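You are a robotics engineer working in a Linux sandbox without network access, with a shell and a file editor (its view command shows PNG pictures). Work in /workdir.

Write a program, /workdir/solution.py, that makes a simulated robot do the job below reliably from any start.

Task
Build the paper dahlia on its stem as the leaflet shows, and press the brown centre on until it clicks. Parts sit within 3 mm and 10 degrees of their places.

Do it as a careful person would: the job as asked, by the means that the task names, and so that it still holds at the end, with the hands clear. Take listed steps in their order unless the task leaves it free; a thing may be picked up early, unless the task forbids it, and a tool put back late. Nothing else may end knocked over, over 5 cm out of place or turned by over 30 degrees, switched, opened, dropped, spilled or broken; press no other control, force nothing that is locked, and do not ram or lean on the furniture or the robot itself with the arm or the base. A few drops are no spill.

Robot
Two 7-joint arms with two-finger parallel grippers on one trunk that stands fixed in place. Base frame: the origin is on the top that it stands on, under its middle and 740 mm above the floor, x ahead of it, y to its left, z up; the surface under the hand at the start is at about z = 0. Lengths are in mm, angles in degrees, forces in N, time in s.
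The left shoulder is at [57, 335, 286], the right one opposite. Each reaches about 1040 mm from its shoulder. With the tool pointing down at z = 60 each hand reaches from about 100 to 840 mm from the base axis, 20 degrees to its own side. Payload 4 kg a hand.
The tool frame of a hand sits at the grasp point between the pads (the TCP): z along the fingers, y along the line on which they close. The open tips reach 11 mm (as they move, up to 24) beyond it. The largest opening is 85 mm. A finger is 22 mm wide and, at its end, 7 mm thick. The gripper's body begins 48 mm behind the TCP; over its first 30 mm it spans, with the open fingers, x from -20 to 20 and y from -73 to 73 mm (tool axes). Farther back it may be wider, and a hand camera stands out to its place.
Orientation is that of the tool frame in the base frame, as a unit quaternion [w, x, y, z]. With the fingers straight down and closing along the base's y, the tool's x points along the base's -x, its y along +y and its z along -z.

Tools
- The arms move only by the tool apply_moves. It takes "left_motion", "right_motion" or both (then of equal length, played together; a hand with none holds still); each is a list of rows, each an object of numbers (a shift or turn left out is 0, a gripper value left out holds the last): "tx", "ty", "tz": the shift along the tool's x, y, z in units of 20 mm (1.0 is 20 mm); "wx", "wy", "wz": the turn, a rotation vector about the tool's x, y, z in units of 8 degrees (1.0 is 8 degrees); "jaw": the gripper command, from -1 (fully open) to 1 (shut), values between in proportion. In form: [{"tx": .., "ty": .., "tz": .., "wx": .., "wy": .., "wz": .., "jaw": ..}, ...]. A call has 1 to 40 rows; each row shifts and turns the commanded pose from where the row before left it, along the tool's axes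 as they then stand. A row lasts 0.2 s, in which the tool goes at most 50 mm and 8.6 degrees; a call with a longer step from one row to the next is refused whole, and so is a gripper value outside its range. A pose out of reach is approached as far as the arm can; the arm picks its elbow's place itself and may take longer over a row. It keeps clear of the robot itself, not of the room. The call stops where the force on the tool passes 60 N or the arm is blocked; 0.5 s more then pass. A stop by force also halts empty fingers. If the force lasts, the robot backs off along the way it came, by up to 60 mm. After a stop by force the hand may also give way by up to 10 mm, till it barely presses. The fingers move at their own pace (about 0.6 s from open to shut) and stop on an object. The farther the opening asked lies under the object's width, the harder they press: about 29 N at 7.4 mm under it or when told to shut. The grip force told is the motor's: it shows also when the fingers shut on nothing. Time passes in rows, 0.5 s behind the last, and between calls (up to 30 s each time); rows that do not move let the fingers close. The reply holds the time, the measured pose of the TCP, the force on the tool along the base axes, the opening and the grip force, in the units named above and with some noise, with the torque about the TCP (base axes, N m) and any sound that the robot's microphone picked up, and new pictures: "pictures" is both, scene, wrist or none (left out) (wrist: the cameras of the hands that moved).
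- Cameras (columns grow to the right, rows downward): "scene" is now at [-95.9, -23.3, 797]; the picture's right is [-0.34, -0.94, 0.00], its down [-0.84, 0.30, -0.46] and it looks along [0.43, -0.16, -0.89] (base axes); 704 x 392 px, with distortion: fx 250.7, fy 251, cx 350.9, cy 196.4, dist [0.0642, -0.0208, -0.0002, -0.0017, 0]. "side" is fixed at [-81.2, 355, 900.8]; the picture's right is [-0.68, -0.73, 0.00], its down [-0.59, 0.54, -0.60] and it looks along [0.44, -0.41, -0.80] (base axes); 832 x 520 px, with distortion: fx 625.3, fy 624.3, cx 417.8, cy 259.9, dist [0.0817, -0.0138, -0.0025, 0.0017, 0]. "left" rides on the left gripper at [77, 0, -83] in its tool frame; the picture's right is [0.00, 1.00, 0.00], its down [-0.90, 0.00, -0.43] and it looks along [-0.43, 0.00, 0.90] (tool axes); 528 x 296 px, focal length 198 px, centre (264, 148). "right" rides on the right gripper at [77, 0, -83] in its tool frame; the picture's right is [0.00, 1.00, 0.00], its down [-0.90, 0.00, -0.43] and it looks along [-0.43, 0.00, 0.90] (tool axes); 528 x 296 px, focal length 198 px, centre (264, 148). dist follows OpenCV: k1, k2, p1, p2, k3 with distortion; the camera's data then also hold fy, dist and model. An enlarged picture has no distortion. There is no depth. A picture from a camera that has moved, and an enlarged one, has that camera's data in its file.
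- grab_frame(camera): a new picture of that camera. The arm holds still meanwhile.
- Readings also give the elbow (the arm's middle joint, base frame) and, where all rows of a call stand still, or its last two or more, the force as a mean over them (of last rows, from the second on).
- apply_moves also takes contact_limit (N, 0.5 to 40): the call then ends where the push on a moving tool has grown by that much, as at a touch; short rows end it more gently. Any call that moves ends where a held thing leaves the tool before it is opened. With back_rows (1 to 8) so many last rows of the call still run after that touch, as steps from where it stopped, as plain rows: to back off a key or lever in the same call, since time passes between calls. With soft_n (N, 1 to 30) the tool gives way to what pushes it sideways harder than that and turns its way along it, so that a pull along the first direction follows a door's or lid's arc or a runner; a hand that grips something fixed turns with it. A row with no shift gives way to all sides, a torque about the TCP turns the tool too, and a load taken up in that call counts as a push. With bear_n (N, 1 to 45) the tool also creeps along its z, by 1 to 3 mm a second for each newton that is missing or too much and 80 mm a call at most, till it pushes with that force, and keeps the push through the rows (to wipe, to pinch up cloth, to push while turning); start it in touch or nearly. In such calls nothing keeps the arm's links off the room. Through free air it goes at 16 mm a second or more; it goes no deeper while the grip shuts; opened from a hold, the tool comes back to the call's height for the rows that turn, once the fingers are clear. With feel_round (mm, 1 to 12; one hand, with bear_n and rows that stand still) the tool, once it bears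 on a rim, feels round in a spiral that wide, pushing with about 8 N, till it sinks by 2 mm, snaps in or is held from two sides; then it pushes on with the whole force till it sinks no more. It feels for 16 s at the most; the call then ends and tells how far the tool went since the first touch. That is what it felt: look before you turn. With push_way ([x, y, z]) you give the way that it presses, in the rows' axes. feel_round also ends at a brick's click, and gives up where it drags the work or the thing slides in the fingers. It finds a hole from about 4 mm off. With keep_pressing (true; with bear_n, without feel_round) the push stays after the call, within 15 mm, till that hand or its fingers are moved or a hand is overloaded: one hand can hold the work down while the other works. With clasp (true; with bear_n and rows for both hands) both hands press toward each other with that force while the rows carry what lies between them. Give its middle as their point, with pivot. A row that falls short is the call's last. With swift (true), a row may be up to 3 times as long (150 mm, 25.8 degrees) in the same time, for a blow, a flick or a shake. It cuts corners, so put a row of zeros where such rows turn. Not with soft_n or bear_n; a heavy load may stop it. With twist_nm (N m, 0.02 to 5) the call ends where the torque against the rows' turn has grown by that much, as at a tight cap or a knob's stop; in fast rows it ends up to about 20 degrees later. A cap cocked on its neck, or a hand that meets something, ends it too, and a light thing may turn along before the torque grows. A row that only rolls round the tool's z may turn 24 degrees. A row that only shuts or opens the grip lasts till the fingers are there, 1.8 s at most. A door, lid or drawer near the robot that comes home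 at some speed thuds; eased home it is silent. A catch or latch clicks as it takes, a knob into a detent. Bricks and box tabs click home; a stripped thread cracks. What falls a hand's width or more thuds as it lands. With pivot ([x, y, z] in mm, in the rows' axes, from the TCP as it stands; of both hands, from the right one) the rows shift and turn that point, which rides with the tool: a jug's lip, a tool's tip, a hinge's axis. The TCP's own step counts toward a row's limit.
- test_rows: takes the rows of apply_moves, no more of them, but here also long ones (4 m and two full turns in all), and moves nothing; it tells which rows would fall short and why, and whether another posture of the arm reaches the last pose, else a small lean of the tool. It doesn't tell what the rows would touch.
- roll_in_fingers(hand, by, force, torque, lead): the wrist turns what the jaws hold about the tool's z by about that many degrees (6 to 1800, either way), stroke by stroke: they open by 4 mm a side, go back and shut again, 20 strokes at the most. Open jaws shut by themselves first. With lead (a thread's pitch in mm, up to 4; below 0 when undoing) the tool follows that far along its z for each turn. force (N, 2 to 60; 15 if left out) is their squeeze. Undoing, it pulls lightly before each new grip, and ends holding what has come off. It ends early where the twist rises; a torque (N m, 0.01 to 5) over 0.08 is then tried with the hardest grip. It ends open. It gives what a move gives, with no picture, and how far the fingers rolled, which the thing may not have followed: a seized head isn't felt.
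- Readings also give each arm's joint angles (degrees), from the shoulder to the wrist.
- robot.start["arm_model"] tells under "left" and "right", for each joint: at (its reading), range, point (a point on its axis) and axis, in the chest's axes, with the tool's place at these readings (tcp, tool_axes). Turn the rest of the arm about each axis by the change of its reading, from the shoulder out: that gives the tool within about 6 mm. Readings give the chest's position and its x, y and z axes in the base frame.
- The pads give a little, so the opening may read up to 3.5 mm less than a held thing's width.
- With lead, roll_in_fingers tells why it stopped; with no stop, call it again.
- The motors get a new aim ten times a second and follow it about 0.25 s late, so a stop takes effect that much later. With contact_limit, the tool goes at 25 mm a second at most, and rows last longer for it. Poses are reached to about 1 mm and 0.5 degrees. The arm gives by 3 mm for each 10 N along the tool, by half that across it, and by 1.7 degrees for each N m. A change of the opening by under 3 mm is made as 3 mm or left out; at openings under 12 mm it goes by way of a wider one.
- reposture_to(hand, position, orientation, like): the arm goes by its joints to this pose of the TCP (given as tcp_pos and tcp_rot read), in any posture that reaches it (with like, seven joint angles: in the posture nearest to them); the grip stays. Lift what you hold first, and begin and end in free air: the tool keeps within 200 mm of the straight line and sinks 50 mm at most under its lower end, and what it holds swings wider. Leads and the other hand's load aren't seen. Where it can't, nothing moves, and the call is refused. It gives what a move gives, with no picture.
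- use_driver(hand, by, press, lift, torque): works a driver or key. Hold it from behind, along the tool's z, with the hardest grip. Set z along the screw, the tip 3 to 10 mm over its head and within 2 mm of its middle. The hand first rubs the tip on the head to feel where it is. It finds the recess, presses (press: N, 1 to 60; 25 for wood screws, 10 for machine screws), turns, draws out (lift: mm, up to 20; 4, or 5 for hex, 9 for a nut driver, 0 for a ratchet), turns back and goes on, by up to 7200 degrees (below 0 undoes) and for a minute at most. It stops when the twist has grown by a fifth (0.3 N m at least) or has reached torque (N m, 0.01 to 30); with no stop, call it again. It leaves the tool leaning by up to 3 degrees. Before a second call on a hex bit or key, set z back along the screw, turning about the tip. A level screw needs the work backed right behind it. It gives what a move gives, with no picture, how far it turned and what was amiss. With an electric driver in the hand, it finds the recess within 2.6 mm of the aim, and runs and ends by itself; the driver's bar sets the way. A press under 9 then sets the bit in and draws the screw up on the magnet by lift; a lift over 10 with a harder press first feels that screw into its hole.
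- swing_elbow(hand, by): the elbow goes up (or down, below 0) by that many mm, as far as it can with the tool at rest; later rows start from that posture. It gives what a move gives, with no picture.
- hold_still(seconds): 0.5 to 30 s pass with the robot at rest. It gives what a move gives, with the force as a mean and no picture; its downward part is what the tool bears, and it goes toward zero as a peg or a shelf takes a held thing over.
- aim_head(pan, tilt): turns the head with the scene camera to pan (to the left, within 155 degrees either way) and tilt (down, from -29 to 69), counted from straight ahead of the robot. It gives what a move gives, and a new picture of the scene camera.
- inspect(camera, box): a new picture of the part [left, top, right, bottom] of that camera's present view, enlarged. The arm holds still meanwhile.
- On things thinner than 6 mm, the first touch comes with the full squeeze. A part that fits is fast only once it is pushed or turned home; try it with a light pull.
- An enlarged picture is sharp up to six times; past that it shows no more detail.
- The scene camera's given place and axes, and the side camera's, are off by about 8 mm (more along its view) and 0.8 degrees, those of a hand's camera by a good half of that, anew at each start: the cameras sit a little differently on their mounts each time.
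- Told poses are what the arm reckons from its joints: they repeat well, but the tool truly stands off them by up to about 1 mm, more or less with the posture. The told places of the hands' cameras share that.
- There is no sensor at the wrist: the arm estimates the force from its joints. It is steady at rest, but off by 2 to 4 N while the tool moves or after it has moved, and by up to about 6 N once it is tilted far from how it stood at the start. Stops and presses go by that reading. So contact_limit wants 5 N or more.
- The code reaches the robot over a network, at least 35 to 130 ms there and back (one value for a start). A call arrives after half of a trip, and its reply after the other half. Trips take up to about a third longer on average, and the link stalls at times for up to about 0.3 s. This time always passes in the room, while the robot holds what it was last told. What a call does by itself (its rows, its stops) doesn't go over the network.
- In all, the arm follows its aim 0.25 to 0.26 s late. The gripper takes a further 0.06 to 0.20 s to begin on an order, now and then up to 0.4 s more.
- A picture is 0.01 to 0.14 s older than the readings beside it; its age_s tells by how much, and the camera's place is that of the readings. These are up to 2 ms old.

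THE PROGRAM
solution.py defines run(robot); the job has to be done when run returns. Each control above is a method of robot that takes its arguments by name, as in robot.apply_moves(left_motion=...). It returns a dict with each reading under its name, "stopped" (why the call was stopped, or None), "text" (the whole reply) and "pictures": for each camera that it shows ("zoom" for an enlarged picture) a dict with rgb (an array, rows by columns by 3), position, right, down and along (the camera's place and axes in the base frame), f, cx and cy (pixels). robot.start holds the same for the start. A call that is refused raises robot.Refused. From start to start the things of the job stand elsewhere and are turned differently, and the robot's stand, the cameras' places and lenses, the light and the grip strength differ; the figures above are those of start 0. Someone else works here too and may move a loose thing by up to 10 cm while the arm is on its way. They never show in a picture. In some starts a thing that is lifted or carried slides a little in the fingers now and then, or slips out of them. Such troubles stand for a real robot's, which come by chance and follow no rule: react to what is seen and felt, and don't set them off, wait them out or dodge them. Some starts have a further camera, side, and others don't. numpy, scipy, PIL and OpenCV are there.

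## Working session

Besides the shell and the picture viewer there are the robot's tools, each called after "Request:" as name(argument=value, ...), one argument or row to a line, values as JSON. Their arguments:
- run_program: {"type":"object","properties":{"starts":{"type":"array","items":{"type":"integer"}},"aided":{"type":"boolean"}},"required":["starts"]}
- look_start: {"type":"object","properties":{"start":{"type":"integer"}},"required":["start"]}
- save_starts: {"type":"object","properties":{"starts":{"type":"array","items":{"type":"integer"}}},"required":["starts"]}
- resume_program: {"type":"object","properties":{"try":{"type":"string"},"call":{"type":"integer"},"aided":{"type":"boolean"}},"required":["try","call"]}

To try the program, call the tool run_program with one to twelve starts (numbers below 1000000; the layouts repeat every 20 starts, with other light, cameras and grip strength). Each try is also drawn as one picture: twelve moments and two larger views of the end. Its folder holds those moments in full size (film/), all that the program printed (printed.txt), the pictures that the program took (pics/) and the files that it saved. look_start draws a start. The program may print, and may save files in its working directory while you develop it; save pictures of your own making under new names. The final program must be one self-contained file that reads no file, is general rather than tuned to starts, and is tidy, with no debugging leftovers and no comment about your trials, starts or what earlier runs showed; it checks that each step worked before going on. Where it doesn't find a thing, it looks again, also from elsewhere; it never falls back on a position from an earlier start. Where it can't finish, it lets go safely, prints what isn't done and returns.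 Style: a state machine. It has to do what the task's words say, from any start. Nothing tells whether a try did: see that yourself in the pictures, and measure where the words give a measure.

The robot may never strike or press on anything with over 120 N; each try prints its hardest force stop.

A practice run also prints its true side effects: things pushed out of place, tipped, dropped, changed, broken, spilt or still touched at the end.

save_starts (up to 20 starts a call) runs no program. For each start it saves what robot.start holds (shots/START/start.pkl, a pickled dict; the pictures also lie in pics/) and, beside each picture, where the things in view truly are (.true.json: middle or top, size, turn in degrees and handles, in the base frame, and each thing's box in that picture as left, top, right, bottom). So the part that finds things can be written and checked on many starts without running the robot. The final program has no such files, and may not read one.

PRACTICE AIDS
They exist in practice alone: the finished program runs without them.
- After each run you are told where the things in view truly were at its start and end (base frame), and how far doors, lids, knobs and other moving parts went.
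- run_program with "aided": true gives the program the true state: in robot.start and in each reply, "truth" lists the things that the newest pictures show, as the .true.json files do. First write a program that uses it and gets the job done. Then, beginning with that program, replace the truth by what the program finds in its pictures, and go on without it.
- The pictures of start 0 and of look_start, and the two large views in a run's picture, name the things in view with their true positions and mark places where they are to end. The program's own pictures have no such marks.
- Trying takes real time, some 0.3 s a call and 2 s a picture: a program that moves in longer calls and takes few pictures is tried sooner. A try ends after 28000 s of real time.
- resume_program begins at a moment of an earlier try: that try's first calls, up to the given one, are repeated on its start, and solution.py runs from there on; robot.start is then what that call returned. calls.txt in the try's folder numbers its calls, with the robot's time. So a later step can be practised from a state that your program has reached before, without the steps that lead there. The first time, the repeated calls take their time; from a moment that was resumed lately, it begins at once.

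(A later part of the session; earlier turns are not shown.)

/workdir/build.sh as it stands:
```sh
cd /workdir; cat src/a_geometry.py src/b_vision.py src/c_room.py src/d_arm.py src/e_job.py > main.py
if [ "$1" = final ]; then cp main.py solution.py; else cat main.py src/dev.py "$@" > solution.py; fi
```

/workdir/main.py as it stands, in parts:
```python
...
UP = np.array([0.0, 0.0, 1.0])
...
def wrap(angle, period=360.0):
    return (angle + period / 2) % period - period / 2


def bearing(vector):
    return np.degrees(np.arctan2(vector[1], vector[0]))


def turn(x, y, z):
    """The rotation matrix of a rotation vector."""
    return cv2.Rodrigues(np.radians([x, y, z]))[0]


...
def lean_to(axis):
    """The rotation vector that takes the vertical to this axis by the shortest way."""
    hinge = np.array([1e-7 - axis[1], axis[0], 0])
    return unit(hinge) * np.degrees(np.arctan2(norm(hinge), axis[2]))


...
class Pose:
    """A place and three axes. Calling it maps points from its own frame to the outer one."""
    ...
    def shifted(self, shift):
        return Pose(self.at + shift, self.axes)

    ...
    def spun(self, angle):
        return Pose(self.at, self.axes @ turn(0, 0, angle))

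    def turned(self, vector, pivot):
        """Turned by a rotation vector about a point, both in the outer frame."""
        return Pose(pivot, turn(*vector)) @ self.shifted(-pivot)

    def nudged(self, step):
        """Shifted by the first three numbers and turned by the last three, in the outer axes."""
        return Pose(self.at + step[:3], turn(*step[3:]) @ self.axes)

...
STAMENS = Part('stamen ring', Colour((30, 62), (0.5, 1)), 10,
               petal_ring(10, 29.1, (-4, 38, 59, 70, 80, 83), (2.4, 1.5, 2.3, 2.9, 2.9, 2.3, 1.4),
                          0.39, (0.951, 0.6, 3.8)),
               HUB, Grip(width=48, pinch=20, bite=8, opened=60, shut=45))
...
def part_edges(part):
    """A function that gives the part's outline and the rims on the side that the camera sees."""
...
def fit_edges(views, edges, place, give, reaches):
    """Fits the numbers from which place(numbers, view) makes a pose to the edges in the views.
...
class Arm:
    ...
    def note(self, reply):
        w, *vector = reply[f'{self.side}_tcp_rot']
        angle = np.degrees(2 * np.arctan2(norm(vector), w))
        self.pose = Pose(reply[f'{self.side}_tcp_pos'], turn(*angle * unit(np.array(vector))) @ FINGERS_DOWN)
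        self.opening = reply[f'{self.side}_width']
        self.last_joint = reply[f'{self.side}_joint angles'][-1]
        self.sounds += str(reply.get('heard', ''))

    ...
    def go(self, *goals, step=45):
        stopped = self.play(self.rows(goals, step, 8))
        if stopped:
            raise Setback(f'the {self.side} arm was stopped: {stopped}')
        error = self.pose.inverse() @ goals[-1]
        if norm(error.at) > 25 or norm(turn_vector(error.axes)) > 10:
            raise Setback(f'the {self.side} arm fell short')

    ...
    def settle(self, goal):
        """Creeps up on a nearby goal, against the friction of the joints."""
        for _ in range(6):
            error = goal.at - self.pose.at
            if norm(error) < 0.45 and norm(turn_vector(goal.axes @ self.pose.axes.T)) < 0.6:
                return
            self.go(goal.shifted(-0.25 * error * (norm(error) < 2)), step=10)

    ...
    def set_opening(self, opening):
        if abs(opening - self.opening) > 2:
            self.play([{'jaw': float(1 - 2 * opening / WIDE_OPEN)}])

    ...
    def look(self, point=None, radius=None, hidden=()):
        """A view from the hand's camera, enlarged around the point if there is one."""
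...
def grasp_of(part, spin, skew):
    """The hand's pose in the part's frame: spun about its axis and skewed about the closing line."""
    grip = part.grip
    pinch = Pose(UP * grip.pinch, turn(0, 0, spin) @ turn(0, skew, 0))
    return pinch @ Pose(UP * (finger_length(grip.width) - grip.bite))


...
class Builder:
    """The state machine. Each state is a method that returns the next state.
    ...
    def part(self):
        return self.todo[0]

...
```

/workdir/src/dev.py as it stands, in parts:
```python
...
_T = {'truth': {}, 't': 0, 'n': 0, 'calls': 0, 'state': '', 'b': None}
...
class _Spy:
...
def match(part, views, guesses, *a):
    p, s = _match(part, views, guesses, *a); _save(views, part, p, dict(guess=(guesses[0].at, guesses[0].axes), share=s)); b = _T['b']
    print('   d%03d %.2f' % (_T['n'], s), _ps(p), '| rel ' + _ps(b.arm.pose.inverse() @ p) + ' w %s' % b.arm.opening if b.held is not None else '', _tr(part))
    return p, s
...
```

```bash
cd /workdir && for d in 008 009; do grep -i -A12 stamen runs/${d}_start6/printed.txt | cut -c1-220 | head -50; echo ======; done; sed -n 60,120p runs/008_start6/solution.py | cut -c1-220; sed -n 66,120p runs/009_start6/solution.py | cut -c1-220
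```

```text
{'name': 'stamen ring', 'centre': [240.0, -317.0, 21.0], 'yaw': -132.0, 'tilt': 0, 'foot_top_z': [9.0, 33.0]}
in right t 205.6 cmd [315. -25. 178.] [315.7, -24.8, 177.1] F [1.1, -1.1, 2.2] w 9.9 0.0  []
{'name': 'stamen ring', 'centre': [240.0, -317.0, 21.0], 'yaw': -132.0, 'tilt': 0, 'foot_top_z': [9.0, 33.0]} {'name': 'dahlia stem stand', 'centre': [315.0, -25.0, 86.0], 'yaw': -90.0, 'tilt': 0, 'foot_top_z': [9.0, 164
seat right t 207.2 cmd [315. -25. 168.] [315.3, -24.8, 167.0] F [0.5, 0.1, 0.4] w 9.9 0.1  []
{'name': 'stamen ring', 'centre': [240.0, -317.0, 21.0], 'yaw': -132.0, 'tilt': 0, 'foot_top_z': [9.0, 33.0]} {'name': 'dahlia stem stand', 'centre': [315.0, -25.0, 86.0], 'yaw': -90.0, 'tilt': 0, 'foot_top_z': [9.0, 164
jaw 26 right t 208.3 cmd [315. -25. 168.] [315.2, -24.9, 167.0] F [0.8, 0.0, 0.4] w 26.1 0.1  []
{'name': 'stamen ring', 'centre': [240.0, -317.0, 21.0], 'yaw': -132.0, 'tilt': 0, 'foot_top_z': [9.0, 33.0]} {'name': 'dahlia stem stand', 'centre': [315.0, -25.0, 86.0], 'yaw': -90.0, 'tilt': 0, 'foot_top_z': [9.0, 164
======
{'stopped': None, 'text': 'right hand would fall short: row 2, 3 (row 2: joint 4 at its end (1 is at the shoulder); short by 88.0 mm and 0.0 degrees; no clear posture reaches the last pose from here; it does with the too
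right hand would fall short: row 1, 2 (row 1: the arm would meet the robot's body; short by 46.0 mm and 0.0 degrees; no clear posture reaches the last pose from here; it does with the tool turned by [-21.0, 21.0, 0.0] de
fine 2 right t 10.3 cmd [ 264.4 -186.4   46.7] [264.9, -187.1, 47.0] F [0.9, -0.3, 1.1] w 26.4 0.1  []
down right t 12.4 cmd [ 265. -187.   37.] [264.7, -187.5, 37.4] F [-1.0, -0.3, 2.1] w 26.4 0.0  []
jaw 10 right t 13.3 cmd [ 265. -187.   37.] [265.5, -187.6, 37.5] F [-0.6, -0.1, 1.6] w 19.1 36.6  []
fine 5 right t 23.9 cmd [315.6 -24.9 196.6] [315.7, -25.7, 196.5] F [0.7, 0.4, 1.2] w 19.1 37.0  []
{'name': 'calyx', 'centre': [316.0, -25.0, 174.0], 'yaw': -150.0, 'tilt': 2, 'foot_top_z': [166.0, 181.0]}
!! right t 35.8 cmd [314.9 -25.2 122. ] [314.9, -25.2, 122.0] F [-0.2, -0.8, 2.0] w 19.1 37.2 stopped in row 12 (right hand): the force on the tool change []
seat right t 35.8 cmd [314.9 -25.2 122. ] [314.9, -25.2, 122.0] F [-0.2, -0.8, 2.0] w 19.1 37.2 stopped in row 12 (right hand): the force on the tool change []
{'name': 'calyx', 'centre': [315.0, -24.0, 99.0], 'yaw': -150.0, 'tilt': 1, 'foot_top_z': [93.0, 106.0]} {'name': 'dahlia stem stand', 'centre': [315.0, -25.0, 86.0], 'yaw': -90.0, 'tilt': 0, 'foot_top_z': [9.0, 164.0]}
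jaw 26 right t 36.8 cmd [314.9 -25.2 122. ] [315.9, -25.1, 122.2] F [0.1, -0.4, 2.3] w 26.1 0.1  []
{'name': 'calyx', 'centre': [315.0, -25.0, 99.0], 'yaw': -149.0, 'tilt': 0, 'foot_top_z': [94.0, 104.0]} {'name': 'dahlia stem stand', 'centre': [315.0, -25.0, 86.0], 'yaw': -90.0, 'tilt': 0, 'foot_top_z': [9.0, 164.0]}
fine 3 left t 50.8 cmd [414.4 155.1  46.6] [414.7, 154.9, 47.2] F [0.2, 0.0, 0.5] w 26.4 0.1  []
--
{'name': 'stamen ring', 'centre': [315.0, -25.0, 181.0], 'yaw': -126.0, 'tilt': 1, 'foot_top_z': [169.0, 193.0]}
seat left t 222.7 cmd [315.  -25.  173.7] [315.3, -25.3, 176.0] F [-1.1, 0.9, 6.6] w 48.1 9.8  []
{'name': 'stamen ring', 'centre': [316.0, -25.0, 156.0], 'yaw': -126.0, 'tilt': 0, 'foot_top_z': [144.0, 168.0]} {'name': 'dahlia stem stand', 'centre': [315.0, -25.0, 86.0], 'yaw': -90.0, 'tilt': 0, 'foot_top_z': [9.0, 
jaw 54 left t 224.2 cmd [315.  -25.  173.7] [315.3, -25.2, 175.9] F [-1.0, -0.1, 0.5] w 53.6 0.1  []
{'name': 'stamen ring', 'centre': [315.0, -25.0, 156.0], 'yaw': -126.0, 'tilt': 0, 'foot_top_z': [144.0, 168.0]} {'name': 'dahlia stem stand', 'centre': [315.0, -25.0, 86.0], 'yaw': -90.0, 'tilt': 0, 'foot_top_z': [9.0, 
fine 5 left t 237.7 cmd [477.2 304.2  56.9] [477.3, 303.9, 56.7] F [0.4, 0.6, 0.1] w 35.7 0.0  []
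down left t 239.9 cmd [477. 304.  46.] [476.8, 304.1, 45.1] F [0.5, -0.3, 0.7] w 35.7 0.1  []
jaw 15 left t 241.5 cmd [477. 304.  46.] [476.8, 304.2, 45.0] F [0.3, 0.3, 0.8] w 24.1 41.6  []
fine 5 left t 252.8 cmd [315.  -25.  205.2] [315.3, -25.4, 205.1] F [-0.3, 0.5, -0.7] w 24.1 41.7  []
{'name': 'flower centre', 'centre': [315.0, -25.0, 183.0], 'yaw': -37.0, 'tilt': 0, 'foot_top_z': [169.0, 196.0]}
!! left t 255.9 cmd [315.1 -25.  191.7] [315.1, -25.0, 191.7] F [0.0, -0.4, 2.2] w 24.1 40.7 stopped in row 13 (left hand): the force on the tool changed []
seat left t 255.9 cmd [315.1 -25.  191.7] [315.1, -25.0, 191.7] F [0.0, -0.4, 2.2] w 24.1 40.7 stopped in row 13 (left hand): the force on the tool changed []
{'name': 'flower centre', 'centre': [315.0, -25.0, 170.0], 'yaw': -37.0, 'tilt': 0, 'foot_top_z': [156.0, 183.0]} {'name': 'dahlia stem stand', 'centre': [315.0, -25.0, 86.0], 'yaw': -90.0, 'tilt': 0, 'foot_top_z': [9.0,
bear 10 left t 257.6 cmd [315.3 -25.2 191.6] [315.3, -25.2, 191.6] F [-0.8, 1.2, 10.0] w 24.1 41.6  []
['chest position: [-0.1, -0.1, 285.7]', 'chest axes: [[1.0, 0.0, 0.0001], [0.0, 1.0, 0.0], [-0.0001, 0.0, 1.0]]', 'head pan, tilt: [5.0, 61.2]'] ['stopped', 'text', 'time', 'left_tcp_pos', 'left_tcp_rot', 'left_ft_force'
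{'name': 'flower centre', 'centre': [315.0, -25.0, 169.0], 'yaw': -37.0, 'tilt': 0, 'foot_top_z': [156.0, 183.0]} {'name': 'dahlia stem stand', 'centre': [315.0, -25.0, 86.0], 'yaw': -90.0, 'tilt': 0, 'foot_top_z': [9.0,
bear 15 left t 259.2 cmd [315.3 -25.3 191.5] [315.3, -25.3, 191.5] F [-1.8, 3.6, 15.0] w 24.1 41.5  []
======
        o=s.r.grab_frame(camera=s.h); s.st.update(o); s.save(name,o['pictures'][s.h],o); return o
def tr(o,n):
    for t in o.get('truth',[]):
        if t['name']==n: return {k:t[k] for k in ('name','centre','yaw','tilt','foot_top_z')}
def run(robot):
    st=dict(robot.start); L=A(robot,'left',st); Rr=A(robot,'right',st)
    T={t['name']:t for t in robot.start['truth']}
    S=np.array(T['dahlia stem stand']['centre'],float)
    L.go([380,250,280],DOWN); Rr.go([380,-300,280],DOWN)
    parts=[('calyx',60,0),('largest petal ring',360/7,3),('large petal ring',360/7,2.5),('medium petal ring',60,0),('small petal ring',60,0),('stamen ring',36,0)]
    for k,(n,per,off) in enumerate(parts):
        t=T[n]; c=np.array(t['centre'],float); c[:2]-=off*np.array([np.cos(np.radians(t['yaw'])),np.sin(np.radians(t['yaw']))])
        a=L if c[1]>S[1] else Rr; other=Rr if a is L else L
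        base=30 if a is L else -30
        th=(t['yaw']+90+per/2)%per-per/2
        R=Rz(base+th)@DOWN; Rp=Rz(base)@DOWN
        z0=t['foot_top_z'][0]
        a.go([c[0],c[1],230],R,w=30 if k<5 else 24)
        a.go([c[0],c[1],z0+70],R)
        a.zoom([c[0],c[1],z0+10],30,f'{k}_0pre')
        a.fine([c[0],c[1],z0+38 if k<5 else z0+52])
        a.go([c[0],c[1],z0+24+4],step=1.5,contact_limit=5); a.show('down')
        a.zoom([c[0],c[1],z0+10],30,f'{k}_1down')
        a.jaw(10)
        a.go([c[0],c[1],z0+70],step=10)
        a.go([c[0],c[1],230])
        a.go([S[0],S[1],230],Rp)
        a.fine([S[0],S[1],164+28+5])
        o=a.zoom([S[0],S[1],175],30,f'{k}_2over'); print(tr(o,n))
        a.go([S[0],S[1],164+28-14],step=1,contact_limit=6); a.show('in')
        o=a.zoom([S[0],S[1],165],30,f'{k}_3in'); print(tr(o,n),tr(o,'dahlia stem stand'))
        if a.pose()[0][2]<164+28-10:
            a.go([S[0],S[1],94+10*k+28-4],step=2,contact_limit=8); a.show('seat')
        o=a.zoom([S[0],S[1],104+10*k],30,f'{k}_4seat'); print(tr(o,n),tr(o,'dahlia stem stand'))
        a.jaw(26)
        a.go([S[0],S[1],230],step=15)
        o=a.zoom([S[0],S[1],104+10*k],70,f'{k}_5done'); print(tr(o,n),tr(o,'dahlia stem stand'))
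        a.go([380,250 if a is L else -300,260])
    T={t['name']:t for t in robot.start['truth']}
    S=np.array(T['dahlia stem stand']['centre'],float)
    L.go([380,250,280],DOWN); Rr.go([380,-300,280],DOWN)
    print(robot.test_rows(right_motion=[dict(tx=7.,tz=2.),dict(tz=10.),dict(wz=-15.)]))
    print(robot.test_rows(right_motion=[dict(tx=12.,tz=2.),dict(tz=10.)])['text'])
    parts=[('calyx',60,0,Rr),('largest petal ring',360/7,3,L),('large petal ring',360/7,2.5,Rr),('medium petal ring',60,0,Rr),('small petal ring',60,0,L),('stamen ring',36,0,L),('flower centre',1,0,L)]
    for k,(n,per,off,a) in enumerate(parts):
        base=30 if a is L else -30
        if k==3: L.go([420,480,350],Rz(60)@DOWN); base=0
        if k==4: L.go([380,250,280],Rz(30)@DOWN)
        if k==5: Rr.go([420,-480,350],Rz(-60)@DOWN); base=0
        t=T[n]
        for it in range(3):
            c=np.array(t['centre'],float); c[:2]-=off*np.array([np.cos(np.radians(t['yaw'])),np.sin(np.radians(t['yaw']))])
            th=(t['yaw']+90+per/2)%per-per/2
            R=Rz(base+th)@DOWN; Rp=Rz(base)@DOWN
            z0=t['foot_top_z'][0]
            if it==0: a.go([c[0],c[1],230],R,w=26 if k<5 else 22 if k==5 else 36)
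            a.go([c[0],c[1],z0+60],R); a.hold(1)
            o=a.zoom([c[0],c[1],z0+10],30,f'{k}_0pre'); t2=tr(o,n)
            if t2['centre']==t['centre']: break
            t=t2
        zg=28
        if k==5:
            a.fine([c[0],c[1],z0+52])
            a.go([c[0],c[1],z0+24+4],step=1.5,contact_limit=5); a.show('inside')
            a.zoom([c[0],c[1],z0+10],30,f'{k}_1inside')
            a.go([c[0],c[1],z0+60]); a.jaw(60); zg=21+12
        if k==6: zg=24+13
        a.fine([c[0],c[1],z0+zg+10])
        a.go([c[0],c[1],z0+zg],step=1.5,contact_limit=5); a.show('down')
        zg=a.pose()[0][2]-z0
        if k==5:
            for w in (52,48,45,42): 
                a.jaw(w)
                if st['left_grasp_force']>5: break
        else: a.jaw(10 if k<5 else 15)
        a.go([c[0],c[1],z0+70],step=10)
        a.go([c[0],c[1],240])
        a.go([S[0],S[1],240],Rp)
        a.fine([S[0],S[1],164+zg+5])
        o=a.zoom([S[0],S[1],175],30,f'{k}_2over'); print(tr(o,n))
        a.go([S[0],S[1],94+10*k+zg-3],step=1.5,contact_limit=8); a.show('seat')
        o=a.zoom([S[0],S[1],104+10*k],30,f'{k}_4seat'); print(tr(o,n),tr(o,'dahlia stem stand'))
        if k==6:
            for F in (10,15,20,25,30):
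                o=robot.apply_moves(left_motion=[dict(tz=0.)]*5,bear_n=F); st.update(o); a.p,a.R=a.pose(); a.show('bear %d'%F); print(o['text'].split('\n')[-3:], [kk for kk in o])
                o=a.zoom([S[0],S[1],104+10*k],30,f'{k}_4b{F}'); print(tr(o,n),tr(o,'dahlia stem stand'))
        a.jaw(26 if k<5 else 54 if k==5 else 30)
        a.go([S[0],S[1],240],step=15)
        o=a.zoom([S[0],S[1],104+10*k],70,f'{k}_5done'); print(tr(o,n),tr(o,'dahlia stem stand'))
        a.go([380,250 if a is L else -300,260],Rz(30 if a is L else -30)@DOWN)
    L.jaw(5)
    L.go([S[0],S[1]+170,260],DOWN); L.go([S[0],S[1]+170,90],Rx(-50)@DOWN);L.go([S[0],S[1]+90,45])
    L.go([S[0],S[1]+50,45],step=2,contact_limit=15); L.show('push'); print(tr(L.grab('pushed'),'dahlia stem stand'))
```

```bash
cd /workdir && grep -n -B3 -A14 "^inside" runs/009_start6/printed.txt | cut -c1-220; ls runs/009_start6 | grep '^5_'; grep -n "" runs/008_start6/printed.txt | tail -16 | cut -c1-200
```

```text
54-{'name': 'small petal ring', 'centre': [315.0, -25.0, 150.0], 'yaw': -30.0, 'tilt': 0, 'foot_top_z': [134.0, 166.0]} {'name': 'dahlia stem stand', 'centre': [315.0, -25.0, 86.0], 'yaw': -90.0, 'tilt': 0, 'foot_top_z':
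55-fine 2 left t 197.4 cmd [ 239.9 -316.6   60. ] [240.1, -317.3, 61.1] F [0.2, 0.6, 0.3] w 22.0 0.0  []
56-!! left t 200.3 cmd [ 239.9 -317.3   50.8] [239.9, -317.3, 50.8] F [0.6, 0.5, 2.3] w 22.0 0.0 stopped in row 12 (left hand): the force on the tool changed []
57:inside left t 200.3 cmd [ 239.9 -317.3   50.8] [239.9, -317.3, 50.8] F [0.6, 0.5, 2.3] w 22.0 0.0 stopped in row 12 (left hand): the force on the tool changed []
58-jaw 60 left t 202.3 cmd [ 240. -317.   69.] [240.0, -316.4, 68.5] F [-0.7, -0.2, 0.3] w 60.0 0.0  []
59-fine 3 left t 205.6 cmd [ 239.9 -317.    52. ] [240.0, -316.8, 52.0] F [-0.1, -0.5, 0.1] w 60.0 0.1  []
60-down left t 207.6 cmd [ 240. -317.   42.] [239.6, -317.0, 41.7] F [-0.1, -0.9, 0.6] w 60.0 0.1  []
61-jaw 52 left t 208.7 cmd [ 240. -317.   42.] [239.7, -317.0, 41.6] F [-0.1, -0.8, 0.8] w 51.9 0.0  []
62-jaw 48 left t 210.0 cmd [ 240. -317.   42.] [239.7, -317.0, 41.6] F [0.2, -0.8, 0.9] w 48.4 1.0  []
63-jaw 45 left t 210.9 cmd [ 240. -317.   42.] [239.7, -317.0, 41.9] F [0.4, -1.0, 1.4] w 48.1 10.3  []
64-fine 1 left t 218.3 cmd [315.4 -24.9 201.8] [314.7, -25.0, 202.1] F [1.1, 0.4, 1.4] w 48.1 10.0  []
65-{'name': 'stamen ring', 'centre': [315.0, -25.0, 181.0], 'yaw': -126.0, 'tilt': 1, 'foot_top_z': [169.0, 193.0]}
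66-seat left t 222.7 cmd [315.  -25.  173.7] [315.3, -25.3, 176.0] F [-1.1, 0.9, 6.6] w 48.1 9.8  []
67-{'name': 'stamen ring', 'centre': [316.0, -25.0, 156.0], 'yaw': -126.0, 'tilt': 0, 'foot_top_z': [144.0, 168.0]} {'name': 'dahlia stem stand', 'centre': [315.0, -25.0, 86.0], 'yaw': -90.0, 'tilt': 0, 'foot_top_z': [9.
68-jaw 54 left t 224.2 cmd [315.  -25.  173.7] [315.3, -25.2, 175.9] F [-1.0, -0.1, 0.5] w 53.6 0.1  []
69-{'name': 'stamen ring', 'centre': [315.0, -25.0, 156.0], 'yaw': -126.0, 'tilt': 0, 'foot_top_z': [144.0, 168.0]} {'name': 'dahlia stem stand', 'centre': [315.0, -25.0, 86.0], 'yaw': -90.0, 'tilt': 0, 'foot_top_z': [9.
70-fine 5 left t 237.7 cmd [477.2 304.2  56.9] [477.3, 303.9, 56.7] F [0.4, 0.6, 0.1] w 35.7 0.0  []
71-down left t 239.9 cmd [477. 304.  46.] [476.8, 304.1, 45.1] F [0.5, -0.3, 0.7] w 35.7 0.1  []
5_0pre.pkl
5_0pre.png
5_1inside.pkl
5_1inside.png
5_2over.pkl
5_2over.png
5_4seat.pkl
5_4seat.png
5_5done.pkl
5_5done.png
74:!! right t 185.2 cmd [ 246.4 -316.7  109. ] [246.4, -316.7, 109.0] F [-0.9, -1.1, 0.7] w 22.9 0.2  []
75:!! right t 186.0 cmd [ 247.5 -316.3  107.2] [247.5, -316.3, 107.2] F [-0.9, 0.2, 0.6] w 22.9 0.0  []
76:!! right t 186.7 cmd [ 247.4 -316.4  105.1] [247.4, -316.4, 105.1] F [-0.5, 0.1, 1.0] w 22.9 0.0  []
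77:fine 5 right t 186.7 cmd [ 247.4 -316.4  105.1] [247.4, -316.4, 105.1] F [-0.5, 0.1, 1.0] w 22.9 0.0  []
78:!! right t 189.9 cmd [ 249.7 -316.2   95.1] [249.7, -316.2, 95.1] F [-0.3, -0.3, 1.8] w 22.9 0.0  []
79:down right t 189.9 cmd [ 249.7 -316.2   95.1] [249.7, -316.2, 95.1] F [-0.3, -0.3, 1.8] w 22.9 0.0  []
80:jaw 10 right t 190.9 cmd [ 249.7 -316.2   95.1] [249.9, -316.6, 95.2] F [-0.6, -0.6, 2.3] w 9.9 0.2  []
81:!! right t 191.7 cmd [ 249.7 -316.5   94.1] [249.7, -316.5, 94.1] F [-0.8, 0.1, 2.1] w 9.9 0.1  []
82:fine 4 right t 200.9 cmd [314.6 -25.7 197.7] [314.9, -25.3, 196.8] F [1.1, 0.4, 1.4] w 9.9 0.1  []
83:{'name': 'stamen ring', 'centre': [240.0, -317.0, 21.0], 'yaw': -132.0, 'tilt': 0, 'foot_top_z': [9.0, 33.0]}
84:in right t 205.6 cmd [315. -25. 178.] [315.7, -24.8, 177.1] F [1.1, -1.1, 2.2] w 9.9 0.0  []
85:{'name': 'stamen ring', 'centre': [240.0, -317.0, 21.0], 'yaw': -132.0, 'tilt': 0, 'foot_top_z': [9.0, 33.0]} {'name': 'dahlia stem stand', 'centre': [315.0, -25.0, 86.0], 'yaw': -90.0, 'tilt': 0, 
86:seat right t 207.2 cmd [315. -25. 168.] [315.3, -24.8, 167.0] F [0.5, 0.1, 0.4] w 9.9 0.1  []
87:{'name': 'stamen ring', 'centre': [240.0, -317.0, 21.0], 'yaw': -132.0, 'tilt': 0, 'foot_top_z': [9.0, 33.0]} {'name': 'dahlia stem stand', 'centre': [315.0, -25.0, 86.0], 'yaw': -90.0, 'tilt': 0, 
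88:jaw 26 right t 208.3 cmd [315. -25. 168.] [315.2, -24.9, 167.0] F [0.8, 0.0, 0.4] w 26.1 0.1  []
89:{'name': 'stamen ring', 'centre': [240.0, -317.0, 21.0], 'yaw': -132.0, 'tilt': 0, 'foot_top_z': [9.0, 33.0]} {'name': 'dahlia stem stand', 'centre': [315.0, -25.0, 86.0], 'yaw': -90.0, 'tilt': 0, 
```

```bash
cd /workdir && mkdir -p exp && cat > exp/common.py <<'E'

def deform(view, part, pose, hand):
    yy=(pose.inverse()@hand).axes[:,1]; R=turn(0,0,bearing(yy))
    class P(Pose):
        def inverse(s):
            i=np.linalg.inv(s.axes); return Pose(-i@s.at,i)
    def place(n,_):
        q=pose.nudged(n[:6]); S=R@np.array([[1+n[6],n[7],0],[n[7],1-n[6],0],[0,0,1+n[8]]])@R.T
        return P(q.at,q.axes@S)
    n,sh=fit_edges([view],part_edges(part),place,np.array([3,3,5,4,4,4,.1,.1,.1]),(1.5,1,.6,.6))
    return 'along grip %.1f%% shear %.1f%% share %.2f'%(200*n[6],200*n[7],sh)
def setup(robot, side, mount):
    robot=_Spy(robot); b=Builder(robot); _T['b']=b; b.arm=b.arms[side]; b.arm.mount=np.array(mount); return robot,b,b.arm
def rd(robot, arm, tag=''):
    o=robot.hold_still(seconds=0.5); arm.note(o); s=arm.side
    print(tag, o[s+'_tcp_pos'], 'F', o[s+'_ft_force'], 'w', o[s+'_width'], 'g', o[s+'_grasp_force']); return o
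E
cat > exp/e1.py <<'E'
def run(robot):
    robot,b,arm=setup(robot,0,MOUNT); part=STAMENS
    pose=Pose([240.5,-314.4,8.7]).spun(-59.7)
    hover=Pose([240.5,-314.4,85]).spun(75)
    def see(pose):
        arm.settle(hover); v=arm.look(pose(part.middle),36)
        p,s=match(part,[v],[pose,pose.spun(12),pose.spun(-12)]); print(deform(v,part,p,arm.pose)); return p
    pose=see(pose)
    for opening,skew in ((21.5,0),(21.5,25),(5,0)):
        arm.set_opening(40); arm.set_opening(opening)
        base=Pose(pose.at+UP*10).spun(75)@Pose(axes=turn(0,skew,0))
        def hand(depth):
            if skew==0: return base@Pose(UP*(24-depth))
            return base@Pose([-6*0,0,24-depth])
        arm.settle(hand(-18))
        f0=rd(robot,arm,'start')['left_ft_force']
        for depth in np.arange(-15,4,1.5):
            arm.go(hand(depth),step=2); o=rd(robot,arm,'open %s skew %s depth %.1f'%(opening,skew,depth))
            if o['left_ft_force'][2]-f0[2]>6: break
        v=arm.look(pose(part.middle),45); match(part,[v],[pose])
        arm.go(hand(-25),step=5); arm.set_opening(60); pose=see(pose)
E
grep -m2 mount runs/012_start26/printed.txt; sed -n 342,350p runs/012_start26/calls.txt; grep -m2 mount runs/012_start38/printed.txt
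```

```text
   mount [-3.31, 2.11, -1.96, -0.17, 0.02, -0.19] stand [314.81, -22.81, 9.0] from [311.5 -19.7   9. ] share 0.84
   mount [-2.88, 2.88, 0.35, -0.17, -0.17, 0.41] stand [314.92, -26.19, 9.0] from [312.8 -20.8   9. ] share 0.88
342 451.7 s inspect
343 456.2 s apply_moves
344 456.3 s test_rows
345 457.5 s apply_moves
346 462.8 s apply_moves
347 463.8 s hold_still
348 463.9 s inspect
349 465.2 s apply_moves
350 466.0 s apply_moves
   mount [-4.87, 1.75, -4.72, 0.21, 0.23, 0.16] stand [264.05, 26.32, 9.0] from [263.1  29.    9. ] share 0.88
   mount [-2.72, 0.13, 2.26, -0.19, -0.15, 0.01] stand [265.76, 24.08, 9.0] from [264.1  28.3   9. ] share 0.88
```

```bash
cd /workdir && echo "MOUNT=[-3.31, 2.11, -1.96, -0.17, 0.02, -0.19]" > exp/m.py && sh build.sh exp/m.py exp/common.py exp/e1.py && python3 -c "import solution"
```

```text
(no output)
```

Request:
resume_program(
  try="012_start26",
  call=347,
  aided=true,
)

```text
start 26: the program ran to its end; ended at 561 s after 98 calls; force stops 0; side effects: none; picture: runs/013_start26/film.png
truly, at the start (base frame, mm): calyx middle [265.0, -187.0, 14.0], turned -172.0 degrees; largest petal ring middle [415.0, 152.0, 16.0], turned -90.0 degrees; large petal ring middle [455.0, -208.0, 20.0], turned -91.0 degrees; medium petal ring middle [246.0, 319.0, 24.0], turned -18.0 degrees; small petal ring middle [233.0, 115.0, 25.0], turned -34.0 degrees; stamen ring middle [240.0, -317.0, 21.0], turned -132.0 degrees; flower centre middle [477.0, 304.0, 23.0], turned -37.0 degrees; dahlia leaflet middle [641.0, -57.0, 133.0], turned -89.0 degrees; dahlia stem stand middle [315.0, -25.0, 86.0], turned -90.0 degrees; dahlia project board middle [360.0, -25.0, 5.0], turned -90.0 degrees
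truly, at the end (base frame, mm): calyx middle [315.0, -24.0, 99.0], turned -89.0 degrees; largest petal ring middle [313.0, -26.0, 110.0], turned -141.0 degrees; large petal ring middle [317.0, -23.0, 125.0], turned 14.0 degrees; medium petal ring middle [315.0, -24.0, 139.0], turned 30.0 degrees; small petal ring middle [315.0, -24.0, 150.0], turned -32.0 degrees; stamen ring middle [227.0, -313.0, 21.0], turned -165.0 degrees; flower centre middle [477.0, 304.0, 23.0], turned -37.0 degrees; dahlia stem stand middle [315.0, -25.0, 86.0], turned -90.0 degrees; dahlia project board middle [360.0, -25.0, 5.0], turned -90.0 degrees

open 21.5 skew 0 depth -9.0 [240.4, -314.4, 51.6] F [-0.6, 0.2, 0.7] w 21.2 g 0.0
open 21.5 skew 0 depth -7.5 [240.4, -314.7, 50.5] F [0.3, -0.8, 2.4] w 21.2 g 0.2
open 21.5 skew 0 depth -6.0 [241.2, -314.7, 50.0] F [-0.2, -0.3, 3.4] w 21.2 g 0.1
open 21.5 skew 0 depth -4.5 [241.1, -314.7, 49.8] F [0.3, 1.5, 7.3] w 21.2 g 0.3
   d002 0.88 at[ 240.2 -314.4    8.6] lean[-0.2  0.2] yaw -58.4   TRUE c[240.0, -317.0, 21.0] yaw -130.0 tilt 0 z[9.0, 33.0]
   d003 0.94 at[ 240.2 -313.8    8.6] lean[-0.   0.1] yaw -56.9   TRUE c[240.0, -316.0, 21.0] yaw -129.0 tilt 0 z[9.0, 33.0]
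along grip -0.1% shear 0.0% share 0.94
start [244.7, -296.8, 56.3] F [3.0, 1.0, 1.8] w 21.2 g 0.0
open 21.5 skew 25 depth -15.0 [244.7, -298.0, 55.9] F [2.8, 2.7, 4.4] w 21.2 g 0.1
open 21.5 skew 25 depth -13.5 [246.5, -298.8, 54.3] F [4.6, 3.2, 5.4] w 21.5 g 1.1
open 21.5 skew 25 depth -12.0 [246.0, -299.2, 53.6] F [6.4, 3.4, 7.8] w 22.0 g 2.2
open 21.5 skew 25 depth -10.5 [245.4, -300.4, 53.3] F [6.2, 4.1, 13.4] w 22.0 g 2.2
   d004 0.39 at[ 240.  -314.1    6.9] lean[-0.6  3.8] yaw -57.7   TRUE c[234.0, -317.0, 22.0] yaw -145.0 tilt 9 z[5.0, 39.0]
   d005 0.33 at[ 240.  -313.6    7.2] lean[ 1.2 -2.7] yaw -56.7   TRUE c[225.0, -317.0, 21.0] yaw -156.0 tilt 0 z[9.0, 33.0]
along grip -2.9% shear 4.1% share 0.35
start [239.8, -313.7, 59.5] F [0.8, 0.9, 0.4] w 4.9 g 0.0
open 5 skew 0 depth -15.0 [239.8, -313.3, 56.4] F [0.4, 0.0, -0.2] w 5.2 g 0.0
open 5 skew 0 depth -13.5 [241.2, -313.2, 55.2] F [2.7, -0.1, 2.7] w 5.2 g 0.8
open 5 skew 0 depth -12.0 [240.9, -313.7, 54.4] F [3.4, 2.0, 4.6] w 5.5 g 1.1
open 5 skew 0 depth -10.5 [241.4, -314.4, 53.1] F [5.2, 2.4, 5.9] w 5.5 g 1.2
open 5 skew 0 depth -9.0 [236.5, -313.4, 46.2] F [1.8, 0.8, 0.7] w 4.9 g 0.1
open 5 skew 0 depth -7.5 [240.2, -313.3, 49.0] F [1.6, -0.1, 0.9] w 4.9 g 0.0
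open 5 skew 0 depth -6.0 [239.8, -314.1, 46.9] F [0.3, 1.4, 0.0] w 4.9 g 0.1
open 5 skew 0 depth -4.5 [239.9, -313.4, 45.9] F [0.3, 0.7, 0.7] w 4.9 g 0.2
open 5 skew 0 depth -3.0 [240.3, -314.1, 44.7] F [1.0, 0.7, 2.0] w 4.1 g 0.2
open 5 skew 0 depth -1.5 [239.9, -313.5, 44.4] F [0.9, -1.2, 3.7] w 3.5 g 0.1
open 5 skew 0 depth 0.0 [239.7, -314.4, 44.3] F [0.1, 0.8, 8.4] w 3.2 g 0.1
   d006 0.47 at[ 239.5 -314.8    8.7] lean[ 0.  -1.9] yaw -55.8   TRUE c[230.0, -315.0, 24.0] yaw -162.0 tilt 19 z[2.0, 46.0]
   d007 0.35 at[ 239.2 -313.8    6.6] lean[-2.4 -1.6] yaw -57.6   TRUE c[227.0, -313.0, 21.0] yaw -165.0 tilt 0 z[9.0, 33.0]
along grip 2.0% shear 3.1% share 0.36
```

```bash
cd /workdir && cat > exp/e2.py <<'E'
def run(robot):
    robot,b,arm=setup(robot,0,MOUNT); part=STAMENS
    pose=Pose(POSE[:3]).spun(POSE[3]); hover=arm.pose
    def see(pose):
        arm.settle(hover); v=arm.look(pose(part.middle),36)
        p,s=match(part,[v],[pose,pose.spun(12),pose.spun(-12)]); print(deform(v,part,p,arm.pose)); return p
    def jaw(w):
        o=robot.apply_moves(left_motion=[{'jaw': float(1 - 2 * w / 85)}]); arm.note(o); print('  jaw',w,'->',o['left_width'],o['left_grasp_force'], end=' | ')
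        o=rd(robot,arm)
    pose=see(pose)
    for phase,seq in PLAN:
        print('PHASE',phase,seq)
        rel=(pose.inverse()@hover).yaw
        spin=rel-wrap(rel-(phase-90),36)
        hand=pose@grasp_of(part,spin,0)
        if SKEW: hand=hand.turned(lean_to(hover.axis),pose(UP*20))
        arm.go(hand.shifted(30*hand.axis),step=10); arm.settle(hand.shifted(8*hand.axis)); arm.settle(hand)
        for w in seq: jaw(w)
        v=arm.look(pose(part.middle),36); p,s=match(part,[v],[pose,pose.spun(8),pose.spun(-8)]); print('   held:',deform(v,part,p,arm.pose))
        jaw(60); arm.go(hand.shifted(30*hand.axis),step=10); pose=see(p)
E
cat > exp/m.py <<'E'
MOUNT=[-3.31, 2.11, -1.96, -0.17, 0.02, -0.19]; POSE=(240.5,-314.4,8.7,-59.7); SKEW=False
PLAN=[(0,(51,47)),(18,(51,47)),(9,(51,47)),(0,(50,46)),(18,(50,46)),(9,(50,46)),(0,(49,45)),(9,(49,45)),(0,(45,)),(9,(45,)),(18,(45,)),(0,(49,45,42,39))]
E
sh build.sh exp/m.py exp/common.py exp/e2.py && python3 -c "import solution"
```

```text
(no output)
```

Request:
resume_program(
  try="012_start26",
  call=347,
  aided=true,
)

```text
start 26: the program ran to its end; ended at 713 s after 274 calls; force stops 0; side effects: none; picture: runs/014_start26/film.png
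truly, at the start (base frame, mm): calyx middle [265.0, -187.0, 14.0], turned -172.0 degrees; largest petal ring middle [415.0, 152.0, 16.0], turned -90.0 degrees; large petal ring middle [455.0, -208.0, 20.0], turned -91.0 degrees; medium petal ring middle [246.0, 319.0, 24.0], turned -18.0 degrees; small petal ring middle [233.0, 115.0, 25.0], turned -34.0 degrees; stamen ring middle [240.0, -317.0, 21.0], turned -132.0 degrees; flower centre middle [477.0, 304.0, 23.0], turned -37.0 degrees; dahlia leaflet middle [641.0, -57.0, 133.0], turned -89.0 degrees; dahlia stem stand middle [315.0, -25.0, 86.0], turned -90.0 degrees; dahlia project board middle [360.0, -25.0, 5.0], turned -90.0 degrees
truly, at the end (base frame, mm): calyx middle [315.0, -24.0, 99.0], turned -89.0 degrees; largest petal ring middle [313.0, -26.0, 110.0], turned -141.0 degrees; large petal ring middle [317.0, -23.0, 125.0], turned 14.0 degrees; medium petal ring middle [315.0, -24.0, 139.0], turned 30.0 degrees; small petal ring middle [315.0, -24.0, 150.0], turned -32.0 degrees; stamen ring middle [232.0, -313.0, 21.0], turned -138.0 degrees; flower centre middle [477.0, 304.0, 23.0], turned -37.0 degrees; dahlia stem stand middle [315.0, -25.0, 86.0], turned -90.0 degrees; dahlia project board middle [360.0, -25.0, 5.0], turned -90.0 degrees
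 59.7 0.1 |  [238.0, -313.2, 41.7] F [1.9, -0.4, 1.0] w 59.7 g 0.0
   d017 0.94 at[ 237.4 -313.1    8.4] lean[0.  0.1] yaw -64.8   TRUE c[237.0, -316.0, 21.0] yaw -137.0 tilt 0 z[9.0, 33.0]
along grip -0.2% shear -0.1% share 0.95
PHASE 0 (45,)
  jaw 45 -> 48.1 7.0 |  [237.6, -312.9, 42.4] F [1.6, 0.2, 0.8] w 48.1 g 7.0
   d018 0.93 at[ 236.7 -311.4    7.5] lean[1.3 0.9] yaw -64.8   TRUE c[236.0, -315.0, 21.0] yaw -137.0 tilt 1 z[9.0, 34.0]
   held: along grip -1.3% shear 0.0% share 0.95
  jaw 60 -> 60.0 0.1 |  [237.6, -312.9, 42.4] F [1.7, 0.1, 0.6] w 60.0 g 0.0
   d019 0.96 at[ 236.1 -312.4    8.3] lean[-0.   0.1] yaw -64.8   TRUE c[236.0, -315.0, 21.0] yaw -137.0 tilt 0 z[9.0, 33.0]
along grip -0.1% shear 0.0% share 0.95
PHASE 9 (45,)
  jaw 45 -> 47.6 3.9 |  [236.3, -312.7, 41.3] F [0.9, 0.8, 0.5] w 47.6 g 4.0
   d020 0.93 at[ 235.7 -311.5    7.8] lean[0.5 0.6] yaw -65.6   TRUE c[235.0, -315.0, 21.0] yaw -138.0 tilt 1 z[9.0, 34.0]
   held: along grip -1.0% shear 0.2% share 0.94
  jaw 60 -> 60.0 0.1 |  [236.3, -312.7, 41.3] F [0.9, 0.9, 0.2] w 60.0 g 0.1
   d021 0.93 at[ 235.2 -312.5    8.3] lean[-0.1  0.1] yaw -65.7   TRUE c[235.0, -315.0, 21.0] yaw -138.0 tilt 0 z[9.0, 33.0]
along grip -0.3% shear -0.1% share 0.93
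PHASE 18 (45,)
  jaw 45 -> 46.1 2.8 |  [235.0, -312.6, 42.6] F [0.1, 0.9, 4.0] w 46.1 g 3.2
   d022 0.93 at[ 234.7 -311.6    8.1] lean[0.1 0.1] yaw -65.7   TRUE c[234.0, -315.0, 21.0] yaw -138.0 tilt 0 z[9.0, 33.0]
   held: along grip -1.0% shear -0.0% share 0.94
  jaw 60 -> 60.0 0.0 |  [235.1, -312.3, 41.8] F [1.3, -0.6, 0.9] w 60.0 g 0.0
   d023 0.95 at[ 234.5 -312.1    8.2] lean[-0.   0.1] yaw -65.9   TRUE c[234.0, -315.0, 21.0] yaw -138.0 tilt 0 z[9.0, 33.0]
along grip -0.2% shear -0.1% share 0.94
PHASE 0 (49, 45, 42, 39)
  jaw 49 -> 48.7 0.0 |  [234.5, -311.8, 41.0] F [1.1, -0.1, 0.6] w 48.7 g 0.1
  jaw 45 -> 48.1 7.4 |  [234.6, -311.9, 41.3] F [1.1, -0.1, 0.5] w 48.1 g 5.9
  jaw 42 -> 47.6 15.7 |  [234.6, -311.9, 41.4] F [1.2, -0.2, 0.8] w 47.6 g 15.3
  jaw 39 -> 47.6 23.5 |  [234.6, -311.9, 41.5] F [1.1, -0.1, 0.8] w 47.6 g 23.2
   d024 0.90 at[ 233.7 -308.9    6.4] lean[3.1 2.3] yaw -65.6   TRUE c[233.0, -314.0, 22.0] yaw -138.0 tilt 3 z[8.0, 35.0]
   held: along grip -2.3% shear -0.2% share 0.95
  jaw 60 -> 60.0 0.2 |  [234.6, -311.9, 41.5] F [1.1, -0.2, 0.4] w 60.0 g 0.1
   d025 0.96 at[ 232.7 -310.8    8.2] lean[-0.   0.1] yaw -65.5   TRUE c[232.0, -313.0, 21.0] yaw -138.0 tilt 0 z[9.0, 33.0]
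along grip -0.2% shear -0.0% share 0.95
```

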